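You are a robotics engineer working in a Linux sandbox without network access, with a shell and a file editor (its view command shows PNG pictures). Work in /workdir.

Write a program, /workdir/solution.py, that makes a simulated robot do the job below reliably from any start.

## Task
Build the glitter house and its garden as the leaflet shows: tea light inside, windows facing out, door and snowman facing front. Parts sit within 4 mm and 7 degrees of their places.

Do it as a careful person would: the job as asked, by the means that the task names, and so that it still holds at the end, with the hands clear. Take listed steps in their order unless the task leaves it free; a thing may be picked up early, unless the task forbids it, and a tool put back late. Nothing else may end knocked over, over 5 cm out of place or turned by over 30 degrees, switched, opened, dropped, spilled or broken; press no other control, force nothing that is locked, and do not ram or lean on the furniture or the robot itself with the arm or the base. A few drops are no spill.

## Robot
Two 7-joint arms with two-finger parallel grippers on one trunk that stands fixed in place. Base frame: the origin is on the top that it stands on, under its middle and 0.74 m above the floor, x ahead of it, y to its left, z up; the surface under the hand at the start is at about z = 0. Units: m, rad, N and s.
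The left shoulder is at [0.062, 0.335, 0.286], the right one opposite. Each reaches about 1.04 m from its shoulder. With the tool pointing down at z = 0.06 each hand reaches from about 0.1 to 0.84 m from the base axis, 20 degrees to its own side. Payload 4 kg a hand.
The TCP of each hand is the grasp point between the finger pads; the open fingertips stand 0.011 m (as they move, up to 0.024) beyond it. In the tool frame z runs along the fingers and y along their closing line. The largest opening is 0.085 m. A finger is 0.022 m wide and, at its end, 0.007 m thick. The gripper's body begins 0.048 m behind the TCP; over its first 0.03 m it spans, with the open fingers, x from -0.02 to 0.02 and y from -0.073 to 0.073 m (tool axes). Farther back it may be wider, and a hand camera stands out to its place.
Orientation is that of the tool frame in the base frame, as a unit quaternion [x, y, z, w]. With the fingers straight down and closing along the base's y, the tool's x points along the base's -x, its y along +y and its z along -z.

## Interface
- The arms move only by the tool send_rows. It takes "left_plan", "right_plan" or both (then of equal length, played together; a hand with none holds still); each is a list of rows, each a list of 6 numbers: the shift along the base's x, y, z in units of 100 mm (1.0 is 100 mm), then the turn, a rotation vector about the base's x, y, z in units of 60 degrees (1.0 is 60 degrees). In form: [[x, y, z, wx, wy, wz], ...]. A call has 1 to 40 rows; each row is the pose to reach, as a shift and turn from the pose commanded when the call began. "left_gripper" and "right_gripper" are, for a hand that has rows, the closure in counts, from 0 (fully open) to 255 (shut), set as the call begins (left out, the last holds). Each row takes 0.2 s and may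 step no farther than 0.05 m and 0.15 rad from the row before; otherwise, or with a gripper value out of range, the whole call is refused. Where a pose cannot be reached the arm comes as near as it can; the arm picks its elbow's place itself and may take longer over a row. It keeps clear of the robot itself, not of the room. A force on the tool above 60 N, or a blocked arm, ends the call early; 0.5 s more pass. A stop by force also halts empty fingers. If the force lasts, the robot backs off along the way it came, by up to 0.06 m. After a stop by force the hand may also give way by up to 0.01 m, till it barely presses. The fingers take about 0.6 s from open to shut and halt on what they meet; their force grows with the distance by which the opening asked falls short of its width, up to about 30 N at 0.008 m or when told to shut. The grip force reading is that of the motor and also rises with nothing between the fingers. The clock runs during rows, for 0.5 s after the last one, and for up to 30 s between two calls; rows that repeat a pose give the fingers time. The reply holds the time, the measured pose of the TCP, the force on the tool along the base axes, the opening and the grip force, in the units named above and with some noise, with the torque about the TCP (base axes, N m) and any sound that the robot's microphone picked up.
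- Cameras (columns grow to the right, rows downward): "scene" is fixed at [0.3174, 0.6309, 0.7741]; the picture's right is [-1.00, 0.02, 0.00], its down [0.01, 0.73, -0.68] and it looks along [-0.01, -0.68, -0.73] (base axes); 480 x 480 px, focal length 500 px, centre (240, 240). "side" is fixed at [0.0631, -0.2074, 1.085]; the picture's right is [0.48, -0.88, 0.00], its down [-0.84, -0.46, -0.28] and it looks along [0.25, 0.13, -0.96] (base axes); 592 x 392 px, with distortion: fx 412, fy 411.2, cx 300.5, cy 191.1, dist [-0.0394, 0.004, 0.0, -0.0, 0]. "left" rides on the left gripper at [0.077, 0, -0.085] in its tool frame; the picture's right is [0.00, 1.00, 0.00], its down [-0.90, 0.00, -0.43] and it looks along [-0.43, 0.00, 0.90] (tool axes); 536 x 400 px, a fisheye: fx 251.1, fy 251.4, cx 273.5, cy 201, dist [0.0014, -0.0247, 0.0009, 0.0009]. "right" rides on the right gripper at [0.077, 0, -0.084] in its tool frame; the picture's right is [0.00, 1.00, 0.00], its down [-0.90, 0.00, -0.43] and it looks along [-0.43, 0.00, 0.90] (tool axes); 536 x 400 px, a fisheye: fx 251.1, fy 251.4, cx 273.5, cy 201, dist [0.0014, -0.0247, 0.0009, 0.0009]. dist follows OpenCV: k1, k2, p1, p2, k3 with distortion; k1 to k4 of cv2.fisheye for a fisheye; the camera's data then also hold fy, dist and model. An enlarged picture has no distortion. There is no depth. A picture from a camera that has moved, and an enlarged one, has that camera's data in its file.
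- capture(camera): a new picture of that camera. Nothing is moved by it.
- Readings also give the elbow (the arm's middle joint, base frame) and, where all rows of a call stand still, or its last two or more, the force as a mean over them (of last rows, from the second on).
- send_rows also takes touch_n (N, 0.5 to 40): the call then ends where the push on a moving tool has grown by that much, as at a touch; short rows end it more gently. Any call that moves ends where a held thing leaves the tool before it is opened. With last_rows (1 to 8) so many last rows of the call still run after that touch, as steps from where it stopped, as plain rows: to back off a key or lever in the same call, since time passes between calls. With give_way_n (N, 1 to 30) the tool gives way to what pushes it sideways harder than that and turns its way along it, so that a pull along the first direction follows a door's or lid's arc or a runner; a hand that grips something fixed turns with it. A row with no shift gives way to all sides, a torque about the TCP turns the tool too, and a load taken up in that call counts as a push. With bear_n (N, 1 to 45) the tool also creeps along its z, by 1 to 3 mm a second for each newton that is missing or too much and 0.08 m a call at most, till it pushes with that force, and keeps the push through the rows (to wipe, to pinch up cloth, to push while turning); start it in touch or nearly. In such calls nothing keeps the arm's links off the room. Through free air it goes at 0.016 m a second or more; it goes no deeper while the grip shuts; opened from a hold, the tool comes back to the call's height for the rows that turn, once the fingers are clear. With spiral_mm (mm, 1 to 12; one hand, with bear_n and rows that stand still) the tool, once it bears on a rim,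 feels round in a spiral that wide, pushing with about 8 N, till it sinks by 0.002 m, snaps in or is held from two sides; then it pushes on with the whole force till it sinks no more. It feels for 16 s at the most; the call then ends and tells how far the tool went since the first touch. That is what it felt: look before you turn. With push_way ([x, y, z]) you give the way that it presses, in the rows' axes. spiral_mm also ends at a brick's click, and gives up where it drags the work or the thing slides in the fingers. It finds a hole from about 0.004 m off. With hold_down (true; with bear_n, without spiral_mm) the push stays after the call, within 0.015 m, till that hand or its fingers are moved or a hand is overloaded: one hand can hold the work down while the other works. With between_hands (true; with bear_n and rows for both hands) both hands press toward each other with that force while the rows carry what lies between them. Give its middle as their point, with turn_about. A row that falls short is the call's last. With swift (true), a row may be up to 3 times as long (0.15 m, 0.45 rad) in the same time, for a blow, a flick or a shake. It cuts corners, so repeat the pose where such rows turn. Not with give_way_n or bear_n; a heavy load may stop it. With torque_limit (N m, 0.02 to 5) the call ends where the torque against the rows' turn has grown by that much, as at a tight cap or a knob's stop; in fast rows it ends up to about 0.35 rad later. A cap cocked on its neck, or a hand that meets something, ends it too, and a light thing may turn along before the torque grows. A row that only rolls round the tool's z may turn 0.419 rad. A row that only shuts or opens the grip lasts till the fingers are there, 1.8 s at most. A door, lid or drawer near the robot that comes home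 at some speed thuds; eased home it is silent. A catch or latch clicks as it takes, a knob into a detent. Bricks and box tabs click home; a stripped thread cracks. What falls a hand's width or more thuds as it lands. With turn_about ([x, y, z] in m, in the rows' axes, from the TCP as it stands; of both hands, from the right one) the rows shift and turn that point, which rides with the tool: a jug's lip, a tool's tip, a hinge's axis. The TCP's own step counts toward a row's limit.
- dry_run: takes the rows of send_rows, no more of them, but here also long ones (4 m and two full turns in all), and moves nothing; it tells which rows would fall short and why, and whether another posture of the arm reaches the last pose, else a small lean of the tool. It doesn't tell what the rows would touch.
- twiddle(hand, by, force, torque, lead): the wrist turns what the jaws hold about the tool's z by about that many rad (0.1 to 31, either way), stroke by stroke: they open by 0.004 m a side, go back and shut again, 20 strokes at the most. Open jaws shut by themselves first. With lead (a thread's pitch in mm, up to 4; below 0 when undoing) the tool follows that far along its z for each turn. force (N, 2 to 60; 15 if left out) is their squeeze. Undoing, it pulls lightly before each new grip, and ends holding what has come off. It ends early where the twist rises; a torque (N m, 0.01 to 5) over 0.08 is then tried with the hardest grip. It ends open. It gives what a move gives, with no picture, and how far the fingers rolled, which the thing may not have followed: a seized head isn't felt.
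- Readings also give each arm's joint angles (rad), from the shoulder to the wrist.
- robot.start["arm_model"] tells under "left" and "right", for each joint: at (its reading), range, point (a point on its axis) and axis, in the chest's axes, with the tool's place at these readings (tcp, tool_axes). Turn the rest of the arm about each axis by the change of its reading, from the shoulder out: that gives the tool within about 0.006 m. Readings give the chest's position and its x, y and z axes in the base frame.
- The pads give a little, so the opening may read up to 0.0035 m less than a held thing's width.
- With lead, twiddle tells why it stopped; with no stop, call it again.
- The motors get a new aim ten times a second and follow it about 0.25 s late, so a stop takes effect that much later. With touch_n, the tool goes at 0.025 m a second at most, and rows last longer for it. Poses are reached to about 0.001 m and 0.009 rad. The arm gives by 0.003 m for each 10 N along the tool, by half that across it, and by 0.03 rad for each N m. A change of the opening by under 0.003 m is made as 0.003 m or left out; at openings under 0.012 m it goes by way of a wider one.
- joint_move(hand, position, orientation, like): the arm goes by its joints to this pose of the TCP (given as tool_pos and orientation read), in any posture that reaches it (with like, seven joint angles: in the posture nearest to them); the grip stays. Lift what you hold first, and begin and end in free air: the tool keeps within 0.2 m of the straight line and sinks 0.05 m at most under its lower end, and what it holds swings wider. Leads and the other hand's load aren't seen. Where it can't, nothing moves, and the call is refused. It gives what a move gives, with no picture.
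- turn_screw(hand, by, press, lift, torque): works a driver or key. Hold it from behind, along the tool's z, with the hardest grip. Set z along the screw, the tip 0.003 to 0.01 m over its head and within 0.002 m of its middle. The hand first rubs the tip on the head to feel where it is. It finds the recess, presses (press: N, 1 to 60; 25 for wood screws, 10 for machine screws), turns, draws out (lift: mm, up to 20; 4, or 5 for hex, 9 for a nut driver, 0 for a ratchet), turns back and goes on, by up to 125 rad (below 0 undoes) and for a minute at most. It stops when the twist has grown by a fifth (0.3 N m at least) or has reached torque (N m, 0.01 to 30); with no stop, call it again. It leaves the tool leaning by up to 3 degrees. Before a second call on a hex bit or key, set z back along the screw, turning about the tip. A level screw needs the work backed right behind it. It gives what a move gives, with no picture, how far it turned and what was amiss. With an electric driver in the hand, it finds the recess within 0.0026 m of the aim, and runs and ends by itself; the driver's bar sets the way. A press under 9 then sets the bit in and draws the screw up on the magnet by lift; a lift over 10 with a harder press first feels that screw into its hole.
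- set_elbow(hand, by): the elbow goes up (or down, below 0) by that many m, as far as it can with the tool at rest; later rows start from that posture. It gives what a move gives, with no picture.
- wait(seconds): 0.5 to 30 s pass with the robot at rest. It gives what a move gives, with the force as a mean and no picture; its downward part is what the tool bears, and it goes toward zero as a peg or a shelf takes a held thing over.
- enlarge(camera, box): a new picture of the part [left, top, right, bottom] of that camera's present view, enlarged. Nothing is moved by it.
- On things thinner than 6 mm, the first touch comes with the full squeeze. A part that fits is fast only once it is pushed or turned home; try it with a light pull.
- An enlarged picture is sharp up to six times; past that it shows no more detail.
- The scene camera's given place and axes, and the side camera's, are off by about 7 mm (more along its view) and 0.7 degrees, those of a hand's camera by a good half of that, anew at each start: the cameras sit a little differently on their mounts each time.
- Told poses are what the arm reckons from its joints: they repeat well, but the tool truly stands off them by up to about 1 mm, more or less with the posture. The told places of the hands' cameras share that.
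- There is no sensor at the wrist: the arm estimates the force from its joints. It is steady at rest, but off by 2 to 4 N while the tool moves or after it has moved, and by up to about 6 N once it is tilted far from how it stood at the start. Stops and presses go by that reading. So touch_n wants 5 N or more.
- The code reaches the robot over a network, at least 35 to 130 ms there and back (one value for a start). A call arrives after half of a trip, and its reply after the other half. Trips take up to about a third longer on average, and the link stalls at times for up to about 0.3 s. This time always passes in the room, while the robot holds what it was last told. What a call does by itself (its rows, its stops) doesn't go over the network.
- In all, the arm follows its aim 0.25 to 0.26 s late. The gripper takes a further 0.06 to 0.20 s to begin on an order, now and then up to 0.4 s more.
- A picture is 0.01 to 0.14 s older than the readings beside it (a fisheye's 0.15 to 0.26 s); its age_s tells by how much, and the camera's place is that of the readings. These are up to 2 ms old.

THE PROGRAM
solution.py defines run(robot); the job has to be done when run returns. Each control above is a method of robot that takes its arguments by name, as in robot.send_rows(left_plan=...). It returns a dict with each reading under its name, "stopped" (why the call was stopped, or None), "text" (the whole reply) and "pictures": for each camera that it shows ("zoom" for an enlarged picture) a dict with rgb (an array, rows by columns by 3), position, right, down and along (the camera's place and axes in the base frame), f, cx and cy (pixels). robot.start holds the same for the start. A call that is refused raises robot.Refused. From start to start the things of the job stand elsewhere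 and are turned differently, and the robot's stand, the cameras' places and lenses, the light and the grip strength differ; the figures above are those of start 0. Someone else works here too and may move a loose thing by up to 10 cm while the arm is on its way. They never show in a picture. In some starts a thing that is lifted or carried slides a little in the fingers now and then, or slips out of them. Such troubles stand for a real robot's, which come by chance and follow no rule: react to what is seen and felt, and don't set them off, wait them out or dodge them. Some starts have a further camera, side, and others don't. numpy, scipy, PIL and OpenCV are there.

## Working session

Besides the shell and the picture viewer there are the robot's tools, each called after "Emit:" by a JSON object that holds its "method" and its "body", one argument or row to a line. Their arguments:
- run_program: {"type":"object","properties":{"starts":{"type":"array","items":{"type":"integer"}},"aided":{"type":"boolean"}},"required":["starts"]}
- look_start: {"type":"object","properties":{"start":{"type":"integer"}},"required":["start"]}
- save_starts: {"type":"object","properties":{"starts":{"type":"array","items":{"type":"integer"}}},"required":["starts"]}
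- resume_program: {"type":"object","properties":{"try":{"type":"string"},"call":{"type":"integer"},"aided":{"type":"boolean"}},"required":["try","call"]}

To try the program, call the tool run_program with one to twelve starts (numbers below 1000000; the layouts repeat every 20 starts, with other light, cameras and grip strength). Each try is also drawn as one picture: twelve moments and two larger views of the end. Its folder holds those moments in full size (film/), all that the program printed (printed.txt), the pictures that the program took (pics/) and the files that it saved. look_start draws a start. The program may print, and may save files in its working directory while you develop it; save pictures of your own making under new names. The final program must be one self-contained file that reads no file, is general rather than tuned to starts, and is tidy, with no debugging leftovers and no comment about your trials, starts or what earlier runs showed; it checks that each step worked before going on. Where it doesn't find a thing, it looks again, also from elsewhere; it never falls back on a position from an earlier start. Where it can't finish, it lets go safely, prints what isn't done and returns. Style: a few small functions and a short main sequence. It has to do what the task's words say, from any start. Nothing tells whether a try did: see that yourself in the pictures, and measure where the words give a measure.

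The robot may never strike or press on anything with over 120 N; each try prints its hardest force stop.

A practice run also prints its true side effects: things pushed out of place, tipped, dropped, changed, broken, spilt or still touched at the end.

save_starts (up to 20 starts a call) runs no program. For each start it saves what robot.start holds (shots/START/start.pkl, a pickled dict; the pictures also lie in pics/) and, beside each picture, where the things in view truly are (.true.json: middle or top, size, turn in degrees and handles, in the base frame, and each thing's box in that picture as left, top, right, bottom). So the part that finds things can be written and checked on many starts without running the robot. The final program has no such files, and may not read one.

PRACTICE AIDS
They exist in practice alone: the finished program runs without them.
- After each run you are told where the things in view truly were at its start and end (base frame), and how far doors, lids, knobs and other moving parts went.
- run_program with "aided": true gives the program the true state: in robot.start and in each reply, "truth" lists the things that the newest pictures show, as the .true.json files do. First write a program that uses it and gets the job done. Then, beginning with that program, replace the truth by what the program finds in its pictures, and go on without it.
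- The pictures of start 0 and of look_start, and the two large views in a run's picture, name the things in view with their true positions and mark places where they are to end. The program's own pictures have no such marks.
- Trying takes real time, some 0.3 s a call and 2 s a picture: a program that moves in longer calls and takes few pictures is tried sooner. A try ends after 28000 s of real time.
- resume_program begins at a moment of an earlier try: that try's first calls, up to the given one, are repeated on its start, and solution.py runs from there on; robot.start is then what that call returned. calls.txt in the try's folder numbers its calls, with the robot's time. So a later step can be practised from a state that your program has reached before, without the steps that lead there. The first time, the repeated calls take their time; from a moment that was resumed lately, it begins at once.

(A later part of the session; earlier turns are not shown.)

```bash
cd /workdir; wc -l src/*.py dev/*.py; cat src/a_geometry.py src/b_models.py
```

```text
   231 src/a_geometry.py
   212 src/b_models.py
   351 src/c_vision.py
   175 src/d_robot.py
    67 src/e_routes.py
   190 src/f_finding.py
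   102 src/g_planning.py
   198 src/h_building.py
     5 dev/build.py
    23 dev/draw.py
    79 dev/e1.py
    27 dev/e2.py
   103 dev/e3.py
     6 dev/ed.py
    36 dev/evalm.py
    12 dev/exam.py
    73 dev/exp1.py
    34 dev/exp2.py
    24 dev/exp3.py
    18 dev/exp4.py
    21 dev/exp_common.py
     8 dev/f_head.py
    10 dev/f_roof.py
    57 dev/fake.py
    40 dev/fitp.py
    79 dev/hook.py
    17 dev/hook_roof.py
    24 dev/kit_truth.py
    58 dev/lib0.py
    12 dev/m1.py
    56 dev/m_base.py
    19 dev/mktruth.py
    21 dev/pads.py
    18 dev/pads2.py
    11 dev/r2.py
     4 dev/r3.py
    29 dev/rect.py
    29 dev/rectb.py
    10 dev/relerr.py
    35 dev/resid.py
    15 dev/sheet.py
    38 dev/snap.py
  1526 dev/sol.py
    18 dev/surv.py
    31 dev/t1.py
     9 dev/t2.py
     7 dev/t3.py
     7 dev/t4.py
    10 dev/t5.py
     7 dev/t6.py
    18 dev/t7.py
     9 dev/t8.py
    21 dev/t_calib.py
    18 dev/t_exam.py
     9 dev/t_tray.py
     3 dev/truth.py
    13 dev/vars.py
     9 dev/z.py
    15 dev/z2.py
  4307 total
"""Builds the glitter house and its garden in the leaflet's order.

Every thing is modelled as a few convex solids. The hand cameras find the things by matching these models
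to their pictures, and grips and paths are chosen by testing a model of the hand against them.
Lengths are in mm, angles in degrees unless said otherwise, poses are 4 x 4 matrices.
"""
import heapq
import itertools
from collections import Counter, namedtuple
from functools import lru_cache

import cv2
import numpy as np
from numpy.linalg import inv, norm
from scipy.ndimage import gaussian_filter1d
from scipy.spatial import ConvexHull
from scipy.spatial.transform import Rotation

UP = np.array([0.0, 0.0, 1.0])


class Trouble(Exception):
    """A step did not work out."""


class Stuck(Exception):
    """The job cannot be finished."""


class Lost(Trouble):
    """A thing is not where it was thought to be."""

    def __str__(self):
        return f"the {self.args[0].name} is not seen"


# ---------------------------------------------------------------- geometry

def frame(position, rotation=np.eye(3)):
    T = np.eye(4)
    T[:3, :3], T[:3, 3] = rotation, position
    return T


def pose(x=0, y=0, z=0, yaw=0, pitch=0, roll=0):
    return frame((x, y, z), Rotation.from_euler("ZYX", (yaw, pitch, roll), degrees=True).as_matrix())


def nudge(d):
    """The pose of a shift d[:3] and a rotation vector d[3:]."""
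    return frame(d[:3], cv2.Rodrigues(np.radians(d[3:]))[0])


def shifted(T, by):
    return frame(T[:3, 3] + by, T[:3, :3])


def moved(T, points):
    return points @ T[:3, :3].T + T[:3, 3]


def unit(v):
    return v / (norm(v, axis=-1, keepdims=True) + 1e-12)


def angle(a, b):
    return np.degrees(np.arccos(np.clip(np.sum(a * b, axis=-1), -1, 1)))


def turn_between(A, B):
    return np.degrees(Rotation.from_matrix(A[:3, :3].T @ B[:3, :3]).magnitude())


def box(xs, ys, zs):
    return np.array(list(itertools.product(xs, ys, zs)), float)


def plate(outline, ys=(-1.5, 1.5)):
    return np.array([(x, y, z) for x, z in outline for y in ys], float)


def lathe(profile, sides=18, at=(0, 0)):
    turns = np.arange(sides) * 2 * np.pi / sides
    return np.array([(at[0] + r * np.cos(t), at[1] + r * np.sin(t), z) for r, z in profile for t in turns])


def mirrored(points):
    return points * (-1, 1, 1)


def rod(a, b, radius):
    along = unit(np.subtract(b, a))
    side = unit(np.cross(along, (0.31, 0.83, 0.46)))
    ring = lathe([(radius, 0)], 10) @ np.array([side, np.cross(along, side), along])
    return np.vstack([ring + a, ring + b])


class Solid:
    """A convex body of one colour, as the planes of its faces."""

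    def __init__(self, colour, corners):
        self.colour, self.corners, self.hull = colour, corners, ConvexHull(corners)
        _, first = np.unique(np.round(self.hull.equations, 4), axis=0, return_index=True)
        self.planes = self.hull.equations[first]
        self.middle = (corners.min(0) + corners.max(0)) / 2
        self.radius = norm(corners - self.middle, axis=1).max()

    def distance(self, points):
        return (points @ self.planes[:, :3].T + self.planes[:, 3]).max(1)

    def pierce(self, origin, rays):
        """Where rays enter each plane and where they leave it."""
        slope = rays @ self.planes[:, :3].T + 1e-12
        reach = -(self.planes[:, :3] @ origin + self.planes[:, 3]) / slope
        return np.where(slope < 0, reach, -np.inf), np.where(slope > 0, reach, np.inf)

    def edge_points(self, spacing):
        """Rows of: point, direction, and the normals of the two faces that meet there."""
        rows, normals = [], self.hull.equations[:, :3]
        for i, corners in enumerate(self.hull.simplices):
            for k, j in enumerate(self.hull.neighbors[i]):
                a, b = self.corners[np.delete(corners, k)]
                if j > i and normals[i] @ normals[j] < 0.9999 and norm(b - a) > 0.5:
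                    n = max(1, round(norm(b - a) / spacing))
                    rows += [[*(a + (b - a) * (s + 0.5) / n), *unit(b - a), *normals[i], *normals[j]] for s in range(n)]
        return np.array(rows)

    def face_points(self, spacing):
        """Rows of: point and normal, spread evenly over the surface."""
        a, b, c = self.corners[self.hull.simplices].transpose(1, 0, 2)
        area = np.cumsum(norm(np.cross(b - a, c - a), axis=1) / 2)
        k = np.arange(max(1, round(area[-1] / spacing ** 2)))
        face = np.searchsorted(area, (k + 0.5) / len(k) * area[-1])
        u, v = np.sqrt(k * 0.7548777 % 1)[:, None], (k * 0.5698403 % 1)[:, None]
        return np.hstack([(1 - u) * a[face] + u * (1 - v) * b[face] + u * v * c[face], self.hull.equations[face, :3]])


class Shape:
    """Solids that make up one thing, less its hollows, with points on its outer faces and edges."""

    def __init__(self, pieces, spacing=None, hollows=()):
        self.solids, self.hollows = ([Solid(colour, corners) for colour, corners in group] for group in (pieces, hollows))
        self.corners = np.vstack([s.corners for s in self.solids])
        self.middle = (self.corners.min(0) + self.corners.max(0)) / 2
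        self.radius = norm(self.corners - self.middle, axis=1).max()
        if spacing:
            faces = [self.outside(s.face_points(spacing), s, 0.01) for s in self.solids]
            self.faces, self.spacing = np.vstack(faces), spacing
            self.colours = np.concatenate([np.full(len(f), s.colour) for f, s in zip(faces, self.solids)])
            self.edges = np.vstack([self.outside(s.edge_points(spacing / 2), s, -0.2) for s in self.solids])
            self.cloud = np.vstack([self.faces[:, :3], self.edges[::2, :3], self.corners])
            for hollow in self.hollows:
                rim = hollow.edge_points(spacing / 3)
                rim = rim[rim[:, 2] > hollow.corners[:, 2].max() - 0.01]
                walls = np.where(rim[:, 8:9] > 0.99, rim[:, 9:], rim[:, 6:9])
                self.edges = np.vstack([self.edges, np.column_stack([rim[:, :6], np.tile(UP, (len(rim), 1)), -walls])])
            self.outline = self.corners[ConvexHull(self.corners).vertices]

    def outside(self, rows, own, margin):
        for solid in self.solids:
            if solid is not own and len(rows):
                rows = rows[solid.distance(rows[:, :3]) > margin]
        return rows

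    def distance(self, other, T, limit):
        """The distance, up to a limit, to another shape at the pose T."""
        middle, points = moved(T, other.middle), None
        if norm(middle - self.middle) < self.radius + other.radius + limit:
            for solid in self.solids:
                if solid.distance(middle[None])[0] < other.radius + limit:
                    points = moved(T, other.cloud) if points is None else points
                    limit = min(limit, solid.distance(points).min())
        return limit


class Thing:
    """A shape at a pose, T. It moves along with its carrier."""

    rests, freedom = None, (10, 10, 0, 0, 0, 4)

    def __init__(self, name, shape, T=np.eye(4), carrier=None):
        self.name, self.shape = name, shape
        self.put(T, carrier)

    def put(self, T, carrier=None):
        self.carrier, self.local = carrier, T if carrier is None else inv(carrier.T) @ T

    T = property(lambda self: self.local if self.carrier is None else self.carrier.T @ self.local,
                 lambda self, T: self.put(T, self.carrier))

    def rides_on(self, other):
        return self.carrier is other or isinstance(self.carrier, Thing) and self.carrier.rides_on(other)

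    def pose_on(self, other):
        return self.local if self.carrier is other else self.carrier.pose_on(other) @ self.local

    def middle(self):
        return moved(self.T, self.shape.middle)

    def slots(self):
        """Poses in which something would hold it upright."""
        return []

    def settle(self):
        pass


def cast(origin, rays, things):
    """First hits of unit rays: their distance, colour and normal."""
    reach, colour, normal = np.full(len(rays), np.inf), np.full(len(rays), UNKNOWN), np.zeros((len(rays), 3))

    def passing(o, d, body):
        to = body.middle - o
        return np.flatnonzero(d @ to > np.sqrt(to @ to - body.radius ** 2) if to @ to > body.radius ** 2 else np.ones(len(d)))

    for thing in things:
        R, o, d = thing.T[:3, :3], moved(inv(thing.T), origin), rays @ thing.T[:3, :3]
        near, hits = passing(o, d, thing.shape), np.zeros(len(rays), bool)
        for solid in thing.shape.solids if len(near) else ():
            k = near[passing(o, d[near], solid)]
            if len(k):
                entries, exits = solid.pierce(o, d[k])
                hit = (0 < entries.max(1)) & (entries.max(1) < np.minimum(exits.min(1), reach[k]))
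                k, entries = k[hit], entries[hit]
                hits[k], reach[k], colour[k], normal[k] = True, entries.max(1), solid.colour, solid.planes[entries.argmax(1), :3] @ R.T
        for hollow in thing.shape.hollows if hits.any() else ():
            k = np.flatnonzero(hits)[passing(o, d[hits], hollow)]
            k = k[hollow.distance(o + d[k] * reach[k, None]) < 0.01]
            exits = hollow.pierce(o, d[k])[1]
            reach[k], colour[k], normal[k] = exits.min(1), hollow.colour, -hollow.planes[exits.argmin(1), :3] @ R.T
    return reach, colour, normal

# ---------------------------------------------------------------- the kit

WHITE, CREAM, BEIGE, RED, BRICK, GREEN, TEAL, BLACK, AMBER, ORANGE, BROWN, WOOD, RACK, SLOT, ROBOT, UNKNOWN = range(16)

BASE_TOP, SLOT_FLOOR, RACK_TOP, RACK_SLOT_FLOOR, NOSE_HEIGHT = 20.0, 7.0, 18.0, 6.0, 7.8
BOARDS = ("base", "wall rack", "tree rack")
GABLE = [(-45, 0), (45, 0), (45, 74), (0, 119), (-45, 74)]


def rack_shape(width, depth):
    return Shape([(RACK, box((-width / 2, width / 2), (-depth / 2, depth / 2), (0, RACK_TOP)))], 5)


def leaflet_shape():
    return Shape([(CREAM, np.array([(x, y, z) for x in (-212, 212) for y, z in ((0, 0), (148, 257), (200, 0))]))], 10)


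def tray_shape():
    sides = [box((-135, 135), (112, 115), (0, 52)), box((132, 135), (-115, 115), (0, 52))]
    return Shape([(CREAM, p) for side in sides for p in (side, side * (-1, -1, 1))]
                 + [(CREAM, box((-132, 132), (-112, 112), (0, 4))), (RED, lathe([(80, 4), (70, 35), (30, 55)], 24))], 8)


def base_shape():
    slots = [(0, -2, 90.6, 3.6), (0, 66, 90.6, 3.6), (-42.5, 32, 3.6, 60.6), (42.5, 32, 3.6, 60.6),
             (-100, 40, 26.6, 3.6), (-100, 40, 3.6, 26.6), (100, 34, 26.6, 3.6), (100, 34, 3.6, 26.6),
             (-78, -70, 90.6, 3.6), (78, -70, 90.6, 3.6), (-72, -30, 8.6, 8.6), (68, -28, 10.6, 10.6)]

    def cavity(x, y, dx, dy, *levels):
        return np.vstack([box((x - dx / 2 - wider, x + dx / 2 + wider), (y - dy / 2 - wider, y + dy / 2 + wider), (z,)) for wider, z in levels])

    chamfers = [(WHITE, cavity(*slot, (0, BASE_TOP - 1.2), (1.2, BASE_TOP))) for slot in slots]
    stones = [(BEIGE, lathe([(8, 20), (8, 20.3)], 10, at)) for at in ((3, -18), (-3, -36), (3, -54), (-3, -72))]
    shape = Shape([(WHITE, box((-140, 140), (-85, 85), (0, BASE_TOP))), (WHITE, lathe([(23.1, 20), (23.1, 25.8)], 24, (0, 32))), *stones], 5,
                  chamfers + [(SLOT, cavity(*slot, (0, SLOT_FLOOR), (0, BASE_TOP - 1.2))) for slot in slots])
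    shape.edges = shape.edges[shape.edges[:, 2] > BASE_TOP - 1.5]  # the sides take on the table's colour, which blurs the lower edges
    return shape


def painted(colour, xs, zs, layer):
    return colour, box(xs, (-1.5 - 0.02 * layer, -1.48 - 0.02 * layer), zs)


def wall_shape(outline, windows, extras=()):
    panes = [painted(colour, (x - 9 + rim, x + 9 - rim), (z - 11 + rim, z + 11 - rim), 1 + rim / 2)
             for x, z in windows for colour, rim in ((CREAM, 0), (AMBER, 2))]
    return Shape([(CREAM, plate(outline, (-1.48, 1.48))), (RED, plate(outline, (-1.5, -1.48))), (BEIGE, plate(outline, (1.48, 1.5))),
                  *panes, *extras], 3)


def door_wall_shape():
    return wall_shape(GABLE, [(-29.5, 42), (29.5, 42), (0, 86)], [
        painted(CREAM, (-12, 12), (13, 55), 1), painted(GREEN, (-10, 10), (15, 53), 2), (WHITE, box((-15, 15), (-9.5, -1.5), (57, 60)))])


def tree_shape(colour, slot_from_top):
    tiers = [(0, 13, 22, 13), (22, 29, 48, 17), (48, 24, 51.7, 22.3), (51.7, 22.3, 74, 12), (74, 18, 102, 5.5)]
    pieces = []
    for z0, w0, z1, w1 in tiers:
        if (z0 > 50) == slot_from_top:
            half = plate([(1.8, z0), (w0, z0), (w1, z1), (1.8, z1)])
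            pieces += [half, mirrored(half)]
        else:
            pieces.append(plate([(-w0, z0), (w0, z0), (w1, z1), (-w1, z1)]))
    return Shape([(colour, p) for p in pieces], 3)


def fence_shape():
    pickets = [plate([(x - 4, 18), (x + 4, 18), (x + 4, 42.8), (x, 47.8), (x - 4, 42.8)]) for x in np.linspace(-41, 41, 7)]
    rails = [box((-45, 45), (-1.5, 1.5), zs) for zs in ((0, 18), (31, 37))]
    return Shape([(BROWN, p) for p in pickets + rails], 3)


def roof_shape():
    slope = plate([(0, 51.5), (51.5, 0), (52, 0), (52, 4), (0, 56)], (-44, 44))
    ribs = [plate([(0, 45.5), (45.5, 0), (51.5, 0), (0, 51.5)], ys) for ys in ((-42, -39), (39, 42))]
    halves = [(WHITE, p) for half in [slope] + ribs for p in (half, mirrored(half))]
    return Shape(halves + [(BRICK, plate([(12, 44), (30, 26), (30, 78), (12, 78)], (-1, 17))),
                           (WHITE, box((11.2, 30.8), (-1.8, 17.8), (78, 80.6)))], 3)


def lamp_shape():
    def square(*levels):
        return np.vstack([box((-h, h), (-h, h), (z,)) for h, z in levels])
    return Shape([(BLACK, square((4.8, 0), (4.8, 26))), (BLACK, square((2.65, 26), (2.65, 66.7))),
                  (AMBER, square((7.8, 66.7), (7.8, 84))), (BLACK, square((9.8, 84), (1.6, 93.2)))], 2)


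def tea_light_shape():
    return Shape([(CREAM, lathe([(18.3, 0), (19, 0.7), (19, 17.3), (18.3, 18)], 24)),
                  (AMBER, lathe([(2.5, 18), (4.5, 23), (3.8, 29), (1, 37)], 10))], 2)


def body_shape():
    return Shape([(WOOD, lathe([(3, 0), (4, 1), (4, 12.5)], 12)), (WOOD, lathe([(2.5, 40), (2.5, 47), (1.6, 49)], 12)),
                  (CREAM, lathe([(9.5, 12.5), (13.8, 17.5), (15, 25.3), (13.8, 31.5), (9.2, 37.7)])),
                  (RED, lathe([(10.3, 37.7), (9.5, 40)]))], 1.6)


def head_shape():
    return Shape([(CREAM, lathe([(7, 0), (10, 3.5), (11, 8.8), (10.3, 13.3), (7.5, 17)])),
                  (BLACK, lathe([(12, 17), (12, 18.5)])), (BLACK, lathe([(7.5, 18.5), (7.5, 29.8)])),
                  (ORANGE, moved(pose(z=NOSE_HEIGHT, roll=90), lathe([(2, 10.3), (0.2, 17.3)], 8)))], 1.4)


Grip = namedtuple("Grip", "T width cost dip", defaults=[0])  # dip: how much farther the hand goes in, to be sure of a thin edge


def fingertip(gap):
    """How far the fingers reach beyond the TCP."""
    return 24.5 - 57.15 + np.sqrt(57.15 ** 2 - (gap / 2 - 6) ** 2)


def pinches(width, lowest, across=(0,), leans=range(-45, 46, 15), spins=(0,), at=(0, 0), cost=0):
    """Poses of the hand on an upright part, with the pads reaching down to the lowest level."""
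    grips = []
    for x, lean, spin, flip in itertools.product(across, leans, spins, (0, 180)):
        pad = pose(x, 0, lowest + 11 * (abs(np.sin(np.radians(lean))) + np.cos(np.radians(lean))), pitch=180 + lean)
        grips.append(Grip(pose(*at, yaw=spin) @ pad @ pose(z=11 - fingertip(width), yaw=flip), width, cost + (lean / 15) ** 2 + abs(x) / 6))
    return grips


def edge_pinches(width, middle, closing, depth=1.5, sides=(0, 180)):
    """Poses of the hand on a part that lies on its face, with the fingertips down to a depth past its middle plane."""
    return [Grip(pose(*middle, yaw=side) @ pose(roll=-90) @ pose(z=depth - 1.3 - fingertip(width), yaw=closing + flip), width, 0, 1.3)
            for side in sides for flip in (0, 180)]


class Part(Thing):
    """A piece of the kit: where it sits on its support, by which turns it may sit there, and how it can be gripped.

    rests lists how it may lie about: the tilt of its axis, and by how much it may be rolled about that.
    Spare grips serve only to pick it up and hand it over.
    """

    def __init__(self, name, shape, support, seat, grips, turns=(0,), rests=((90, 0), (-90, 0)), rack=None, slot=np.eye(4)):
        super().__init__(name, shape, slot, rack)
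        self.support, self.seats, self.grips, self.rests = support, [seat @ pose(yaw=turn) for turn in turns], grips, rests
        self.round, self.rack, self.rack_slots = len(turns) > 4, rack, [slot] * bool(rack)
        self.rolls, self.spare_grips, self.watched_from = rests[1][0] in range(80, 91), [], []
        self.freedom, self.pauses, self.slack = (4, 4, 4, 5, 5, 0 if self.rolls else 6), [18], 5

    def slots(self):
        return [self.rack.T @ slot @ pose(yaw=turn) for slot in self.rack_slots for turn in (0, 180)] + [self.support.T @ s for s in self.seats]

    def level(self):
        """The turn about its own axis that makes a grip close level on a round part, however it lies."""
        return pose(yaw=np.degrees(np.arctan2(self.T[2, 1], self.T[2, 0])) * self.rolls)

    def offset(self, support, seat):
        """By how many mm and degrees it is off a seat."""
        goal = support.T @ seat
        turn = angle(self.T[:3, 2], goal[:3, 2]) if self.round else turn_between(self.T, goal)
        return norm(self.middle() - moved(goal, self.shape.middle)), turn

    def seated(self):
        return any(shift < 3 and turn < self.slack for shift, turn in (self.offset(self.support, seat) for seat in self.seats))

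    def settle(self):
        """Lets it ride on what it now sits in. A round part on its seat takes on its support's front."""
        if self.seated():
            self.put(self.T, self.support)
            self.local = self.local @ pose(yaw=-self.round * np.degrees(np.arctan2(self.local[1, 0], self.local[0, 0])))
        else:
            racked = any(self.offset(self.rack, slot)[0] < 3 for slot in self.rack_slots)
            self.put(self.T, self.rack if racked else None)


def kit(base, wall_rack, tree_rack):
    """The parts in the leaflet's order."""
    around, side = range(0, 360, 30), [(-30, 0), (30, 0), (30, 72), (-30, 72)]

    def racked(name, shape, seat, grips, rack, slot, turns=(0,), support=base):
        return Part(name, shape, support, seat, grips, turns, rack=rack, slot=pose(*slot, RACK_SLOT_FLOOR))

    def slot(x, y, yaw=0):
        return pose(x, y, SLOT_FLOOR, yaw)

    light = Part("tea light", tea_light_shape(), base, pose(0, 32, BASE_TOP),
                 pinches(38, 8.5, (0, 4), (0, 15, 30, 45, 60), around), around, [(0, 0), (90, 0), (133, 0)])
    gables = [racked("back wall", wall_shape(GABLE, [(-20, 45), (20, 45)]), slot(0, 66, 180), pinches(3, 88), wall_rack, (-51, 91)),
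              racked("door wall", door_wall_shape(), slot(0, -2), pinches(3, 88), wall_rack, (-51, 39))]
    sides = [racked(f"{name} wall", wall_shape(side, [(-14, 45), (14, 45)]), slot(42.5 * sign, 32, 90 * sign), pinches(3, 52, (0, -7, 7)),
                    wall_rack, (61, y)) for name, sign, y in (("left", -1, 39), ("right", 1, 91))]
    roof = Part("roof", roof_shape(), base, pose(0, 32, 74.5), pinches(20, 60, spins=(0, 90), at=(21, 8)),
                rests=[(0, 0), (11, 180), (90, 0), (-90, 0), (105, 180), (130, 180)])
    greens = [racked(f"{name} green tree half", tree_shape(GREEN, True), slot(*at), pinches(3, 72), tree_rack, (-68.5, y), (0, 180))
              for name, at, y in (("left", (-100, 40), -84.5), ("right", (100, 34), -28.5))]
    teals = [racked(f"{name} teal tree half", tree_shape(TEAL, False), np.eye(4), pinches(3, 68, (-16.5, 16.5)), tree_rack, (-68.5, y),
                    (90, -90), green) for name, green, y in zip(("left", "right"), greens, (27.5, 83.5))]
    lamp = racked("street lamp", lamp_shape(), slot(68, -28), pinches(20, 68, spins=(0, 90)), tree_rack, (87.5, -74.5), (0, 180, 90, -90))
    body = Part("snowman body", body_shape(), base, pose(-72, -30, 8.5),
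                pinches(30, 16, (0,), (0, 15, 30, 45, 60), around), around, [(0, 0), (90, 0)])
    head = Part("snowman head", head_shape(), body, pose(z=40), pinches(15, 20, (0, 3, 6), (0, 15, 30, 45, 60), around),
                rests=[(0, 0), (85, 180)])
    fences = [racked(f"{name} fence", fence_shape(), slot(x, -70), pinches(3, 24, (0, -14, 14, -27, 27, -36, 36)), wall_rack, (-51, y), (0, 180))
              for name, x, y in (("left", -78, -21), ("right", 78, -76))]
    gables[1].spare_grips = edge_pinches(30, (0, 0, 58.5), 90, -1.5, [0])
    lamp.spare_grips = edge_pinches(10, (0, 0, 12), 90, 4, range(0, 360, 90))
    roof.slack, roof.spare_grips = 2.8, [grip._replace(T=pose(yaw=side) @ pose(36, 0, 17.8, 0, 135) @ pose(yaw=90) @ grip.T)
                                         for side in (0, 180) for grip in pinches(3, 0, (0, -20, 20))]
    for wall in sides:
        wall.spare_grips = edge_pinches(60, (0, 0, 14), 90)
    for half in greens + teals:
        half.spare_grips = edge_pinches(26, (0, 0, 9), 90)
    for teal in teals:
        teal.pauses = [56, 18]
    for fence in fences:
        fence.spare_grips = [grip for x in (-34, -20.5, 20.5, 34) for grip in edge_pinches(46, (x, 0, 23), 0)]
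        fence.rack_slots += [gable.local for gable in gables]
    return [light, *gables, *sides, roof, *greens, *teals, lamp, body, head, *fences]
```

```bash
cd /workdir; cat src/g_planning.py src/h_building.py
```

```text
# ---------------------------------------------------------------- choosing grips

PLAY, BACK_OFF, LIFT, MEETING_HEIGHT = 12.0, 60.0, 22.0, 290.0
Plan = namedtuple("Plan", "arm grip support seat giver", defaults=[None])


def hand_pose(plan, height=0):
    """The pose of the hand that holds the part at a height over the plan's seat."""
    return plan.support.T @ pose(z=height) @ plan.seat @ plan.grip.T


def hover_height(plan, part, obstacles):
    """The least height over the seat at which the part is still clear of everything."""
    hand = Hand(plan.arm, plan.grip.width, obstacles, (part.shape, inv(plan.grip.T)))
    return next((height for height in range(140, 0, -3) if hand.clearance(hand_pose(plan, height), 5) < 5), 5) + 3


class Planner:
    """Finds the arm, grip and seat for a part that leave the most room and strain the least."""

    def __init__(self, cell, part):
        self.cell, self.part, self.rooms = cell, part, {}
        self.holder = part.carrier if part.carrier in cell.arms else None
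        self.obstacles = {arm: cell.obstacles(arm, part, self.holder) for arm in cell.arms}

    def tightness(self, arm, width, T):
        """A cost for the want of room round a grip at the pose T: open, and shut on the way straight up."""
        key = arm, width, *np.round(T[:3] * (50, 50, 50, 1)).flat
        if key not in self.rooms:
            least, shut = Hand(arm, width + PLAY, self.obstacles[arm]).clearance(T, 8), Hand(arm, width, self.obstacles[arm])
            for rise in range(0, 60, 12):
                least = shut.clearance(shifted(T, rise * UP), least) if least > 1 else 0
            self.rooms[key] = least
        return 60 / self.rooms[key] - 60 / 8 if self.rooms[key] > 1 else np.inf

    def tight_at_start(self, plan):
        return 0 if self.holder else self.tightness(plan.arm, plan.grip.width, self.part.T @ plan.grip.T)

    def tight_at_end(self, plan):
        return self.tightness(plan.arm, plan.grip.width, hand_pose(plan))

    def takes(self, grips):
        """The ways to take the part as it is now, as cost, arm and grip."""
        if self.holder:
            return [(0, self.holder, Grip(inv(self.part.local), self.holder.width, 0))]
        grips = [grip._replace(T=self.part.level() @ grip.T) for grip in grips]
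        return [(grip.cost + arm.effort(self.part.T @ grip.T), arm, grip) for arm in self.cell.arms for grip in grips]

    def plans(self, takes, support, seats):
        plans = [(cost + 4 * k * (len(seats) < 5), Plan(arm, grip, support, seat))
                 for cost, arm, grip in takes if cost < np.inf for k, seat in enumerate(seats)]
        return [(cost + plan.arm.effort(hand_pose(plan)), plan) for cost, plan in plans]

    def workable(self, plan):
        """Whether the arm has a clear way to the part, on to the seat and out again."""
        arm, grip, part, obstacles = plan.arm, plan.grip, self.part, self.obstacles[plan.arm]
        rest, seat = plan.giver.seat if plan.giver else part.T, plan.support.T @ plan.seat
        start, goal, over = rest @ grip.T, hand_pose(plan), hand_pose(plan, hover_height(plan, part, obstacles) + BACK_OFF)

        def empty(place):
            return Hand(arm, grip.width + PLAY, obstacles + [Thing(part.name, part.shape, place)])

        there = [start] if arm is self.holder else next(empty(rest).routes(arm.T, start), None)
        across = there and next(Hand(arm, grip.width, obstacles, (part.shape, inv(grip.T))).routes(shifted(start, LIFT * UP), over), None)
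        out = across and list(itertools.islice(empty(seat).ways_out(goal), 1))
        return out and arm.reaches(there + across + [goal] + out)

    def direct(self, support, seats):
        ranked = best_first(self.plans(self.takes(self.part.grips), support, seats), self.tight_at_start, self.tight_at_end)
        return next(filter(self.workable, itertools.islice(ranked, 20)), None)

    def meetings(self, give, take):
        """Pairs of a cost and the taker's plan, for poses in which one hand can hold the part out to the other."""
        a, b = give.grip.T, take.grip.T
        giving, taking = (hand_shape(round(plan.grip.width + PLAY)) for plan in (give, take))
        between = [inv(a) @ b @ pose(z=-back) for back in (0, 20, 40)]
        if angle(a[:3, 2], b[:3, 2]) < 55 or any(min(giving.distance(taking, T, 6), taking.distance(giving, inv(T), 6)) < 6 for T in between):
            return []
        up, left = -unit(a[:3, 2] + b[:3, 2]), unit(b[:3, 2] - a[:3, 2]) * give.arm.sign
        upright = frame((0, 0, 0), np.array([np.cross(left, up), left, up])) @ frame(-(a[:3, 3] + b[:3, 3]) / 2)
        seats = [pose(x, y, MEETING_HEIGHT, yaw, pitch) @ upright
                 for x, y, yaw, pitch in itertools.product((260, 380), (-120, 0, 120), (0, -30, 30), (0, -30))]
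        costs = [give.arm.effort(seat @ a) + take.arm.effort(seat @ b) for seat in seats]
        return [(costs[k], take._replace(giver=give._replace(seat=seats[k]))) for k in np.argsort(costs)[:2]]

    def handed_over(self):
        part, pairs = self.part, []
        gives = [(cost, Plan(arm, grip, self.cell.table, None)) for cost, arm, grip in self.takes(part.spare_grips + part.grips)]
        for arm in self.cell.arms:
            own = list(itertools.islice(best_first([(c, p) for c, p in gives if p.arm is not arm], self.tight_at_start), 8))
            seated = self.plans([(grip.cost, arm, grip) for grip in part.grips * bool(own)], part.support, part.seats)
            for k, take in enumerate(itertools.islice(best_first(seated, self.tight_at_end), 12)):
                pairs += [(cost + 2 * j + k + self.tight_at_start(give) + self.tight_at_end(take) + give.arm.effort(part.T @ give.grip.T), plan)
                          for j, give in enumerate(own) for cost, plan in self.meetings(give, take)]
        return next((p for p in itertools.islice(best_first(pairs), 20) if self.workable(p.giver) and self.workable(p)), None)

    def choose(self):
        """Straight to the seat if that can be done; else by way of the other hand, or to a place where it can be gripped anew."""
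        plan = self.direct(self.part.support, self.part.seats) or self.handed_over()
        return plan or next(filter(None, itertools.starmap(self.direct, self.cell.stopovers(self.part))), None)


# ---------------------------------------------------------------- building

DITHER = [(1.4, 0), (-1.4, 0), (0, 1), (0, -1)]  # where to try next when a part catches on the rim of its slot


class Builder(Cell):
    """Takes the parts to their seats."""

    def free_spots(self, part):
        """Places on the table between the arms, the roomiest first."""
        others = [t for t in self.scene + trunk() if t is not part]
        return sorted(itertools.product(range(130, 500, 30), range(-240, 241, 40)), key=lambda spot: 0.2 * spot[0] + 0.1 * abs(spot[1])
                      - min(t.shape.distance(part.shape, inv(t.T) @ pose(*spot, 20), 90) for t in others))

    def stopovers(self, part):
        """Supports, and seats on them, from which a part can be gripped anew."""
        if part.rack:
            yield part.rack, [slot @ pose(yaw=turn) for slot in part.rack_slots for turn in (0, 180)]
            return
        spots = self.free_spots(part)[:2]
        for tilt, _ in part.rests[:1 + part.rolls]:
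            turns = np.array([pose(yaw=yaw, roll=tilt) @ pose(yaw=90) @ inv(part.level()) for yaw in range(0, 360, 30)])[:, :3, :3]
            yield self.table, [T for spot in spots for T in set_down(part.shape, turns, np.tile(spot, (len(turns), 1)), [])]

    def carry(self, arm, goal, gap=None):
        if not self.travel(arm, goal, gap):
            raise Trouble("there is no clear way")

    def pick(self, part, plan):
        """Takes a part from where it rests, or from the other hand."""
        arm, grip, giver = plan.arm, plan.grip, plan.giver and plan.giver.arm
        way = self.hand(arm, grip.width + PLAY).retreat(part.T @ grip.T)
        self.carry(arm, shifted(part.T @ grip.T, way * BACK_OFF), grip.width + PLAY)
        self.check(part, [self.view(a, part.middle(), part.shape.radius + 25) for a in (arm, giver) if a])
        goal = part.T @ grip.T @ pose(z=grip.dip)
        arm.go(arm.line(arm.T, shifted(goal, way * (BACK_OFF - 15))))
        arm.glide(goal, 10)
        arm.width = grip.width
        if not arm.holds():
            self.let_go(arm)
            raise Lost(part)
        part.put(arm.T @ inv(grip.T @ pose(z=grip.dip)), arm)
        if giver:
            self.let_go(giver)
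        arm.go(arm.line(arm.T, shifted(arm.T, LIFT * UP), 6))

    def let_go(self, arm):
        arm.fingers(arm.width + PLAY)
        arm.go(arm.line(arm.T, shifted(arm.T, self.hand(arm).retreat(arm.T) * BACK_OFF), 12))

    def measure(self, part, plan):
        """Fits the part, and what it is to sit on, to what both hands see."""
        focus = (part.middle() + moved(plan.support.T @ plan.seat, part.shape.middle) + part.T[:3, 3]) / 3
        radius = 0.8 * (part.shape.radius + norm(part.middle() - focus) + 30)
        views = [self.view(arm, focus, radius) for arm in (plan.arm, self.other(plan.arm))]
        free = [(t, (0.5, 0.5, 0.5, 2, 2, 0.5) if t.carrier else (2, 2, 1, 0.1, 0.1, 1))
                for t in (plan.support.carrier, plan.support) if t not in (None, self.table)]
        closing = np.round(np.abs(plan.grip.T[:3, 1]))
        free.append((part, np.r_[4 - 4 * closing, 5 * closing] if part.carrier is plan.arm and not part.rolls else part.freedom))
        missed = track(views, free, self.scene, [(views[:1], WOBBLE), (views[1:], WOBBLE * 1.5)])
        if missed:
            raise Lost(missed)

    def aim(self, part, plan, height, aside):
        """Holds the part over its seat, by eye."""
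        arm = plan.arm
        for _ in range(3):
            self.measure(part, plan)
            goal, end = (plan.support.T @ pose(z=h) @ plan.seat @ pose(*aside) for h in (height, 0))
            end = end @ inv(part.local)
            if turn_between(part.T, goal) > 20 or arm.strain(end) > 1.1 or Hand(arm, arm.gap, self.obstacles(arm)).clearance(end, 0) < -1:
                raise Trouble("it has shifted too far in the hand")
            off = norm(moved(goal, part.shape.outline) - moved(part.T, part.shape.outline), axis=1).max()
            arm.glide(goal @ inv(part.local), 6)
            if off < 2.5:
                return

    def lower(self, part, plan, height, target):
        """Takes the part straight down from one height over its seat to another, and tries again where it catches."""
        arm = plan.arm
        for aside in [(0, 0), *DITHER]:
            self.aim(part, plan, height, aside)
            above = arm.T
            if not arm.follow(arm.line(above, shifted(above, plan.support.T[:3, 2] * (target - height)), 3), touch_n=8) and target > 0:
                return
            if not arm.holds():
                raise Lost(part)
            self.measure(part, plan)
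            if part.offset(plan.support, pose(z=target) @ plan.seat)[0] < 2.5:
                return
            arm.go(arm.line(arm.T, above, 6))
        raise Lost(plan.support) if plan.support is not self.table else Trouble("it does not come to rest")

    def place(self, part, plan):
        arm = plan.arm
        plan = plan._replace(grip=plan.grip._replace(T=inv(part.local)))
        hover = hover_height(plan, part, self.obstacles(arm))
        self.carry(arm, hand_pose(plan, hover + BACK_OFF))
        if plan.support is not self.table:
            board = plan.support.carrier or plan.support
            self.check(board, [self.view(arm, hand_pose(plan)[:3, 3], 120)])
        high = arm.T
        try:
            arm.go(arm.line(high, hand_pose(plan, hover), 15))
            hands = [Thing("hand", hand_shape(round(arm.gap)), hand_pose(plan, height)) for height in (0, hover)]
            watcher = self.face(Thing(part.name, part.shape, plan.support.T @ plan.seat), [self.other(arm)],
                                part.watched_from[-1:], hands + arm.parts()[1:], arm.T[:3, 1])
            part.watched_from.append(watcher.camera())
            heights = [hover, *(h for h in part.pauses if h < hover - 10), -0.3]
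            for height, target in zip(heights, heights[1:]):
                self.lower(part, plan, height, target)
        except Trouble:
            arm.follow(arm.line(arm.T, shifted(arm.T, UP * (high - arm.T)[2, 3]), 6))
            raise
        part.put(part.T)
        self.let_go(arm)
        self.measure(part, plan)
        part.settle()

    def move(self, part):
        """Takes a part to its seat, or a step toward that. Tells whether there was a way."""
        self.park(*self.arms)
        plan = Planner(self, part).choose()
        if plan and plan.giver:
            if part.carrier is not plan.giver.arm:
                self.pick(part, plan.giver)
            self.carry(plan.giver.arm, hand_pose(plan.giver))
        if plan:
            if part.carrier is not plan.arm:
                self.pick(part, plan)
            self.place(part, plan)
        return bool(plan)

    def install(self, part):
        """Brings a part to its seat, and tries again where a step fails."""
        for _ in range(10):
            try:
                if part.carrier in self.arms and not part.carrier.holds():
                    part.put(shifted(part.T, UP * (20 - part.middle()[2])))
                    self.lost = part
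                if self.lost and self.lost.carrier not in self.arms:
                    self.find_again(self.lost)
                self.lost = None
                if part.carrier is part.support and part.seated():
                    return
                if not self.move(part):
                    raise Stuck(f"there is no way to grip the {part.name}")
            except Lost as missing:
                self.lost = missing.args[0]
            except Trouble as trouble:
                print(f"{part.name}: {trouble}")
        raise Stuck(f"the {part.name} does not get to its place")

    def inspect(self):
        """Looks the finished model over from three sides. Returns a part that is not in its place, if there is one."""
        views = []
        for _ in range(3):
            views.append(self.look_at(self.base, 0, views))
        self.check(self.base, views)
        for part in self.parts:
            if sum(len(visible_edges(view, part, self.scene, 500)[0]) for view in views) > 60:
                if track(views, [(part, part.freedom)], self.scene) or not part.seated():
                    return part
        return None

    def finish(self, arm):
        """Lays down what a hand still holds, and takes it out of the way."""
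        part = self.load(arm)
        if part:
            self.carry(arm, shifted(arm.T, np.r_[self.free_spots(part)[0], part.shape.radius + 20] - part.middle()))
            arm.follow(arm.line(arm.T, shifted(arm.T, -UP * self.hand(arm).lowest(arm.T)), 4), touch_n=8)
            part.put(part.T)
            self.let_go(arm)
        self.park(arm)


def run(robot):
    builder = Builder(robot)
    try:
        builder.survey()
        for _ in range(3):
            for part in builder.parts:
                builder.install(part)
            builder.lost = builder.inspect()
            if not builder.lost:
                break
        else:
            raise Stuck(f"the {builder.lost.name} does not stay in its place")
    except (Trouble, Stuck) as trouble:
        missing = [part.name for part in builder.parts if part.carrier is not part.support or part is builder.lost]
        print(f"Stopped, as {trouble}. Not in place: {', '.join(missing)}.")
    for arm in builder.arms:
        try:
            builder.finish(arm)
        except Trouble as trouble:
            print(f"The {arm.side} hand is not clear, as {trouble}.")
```

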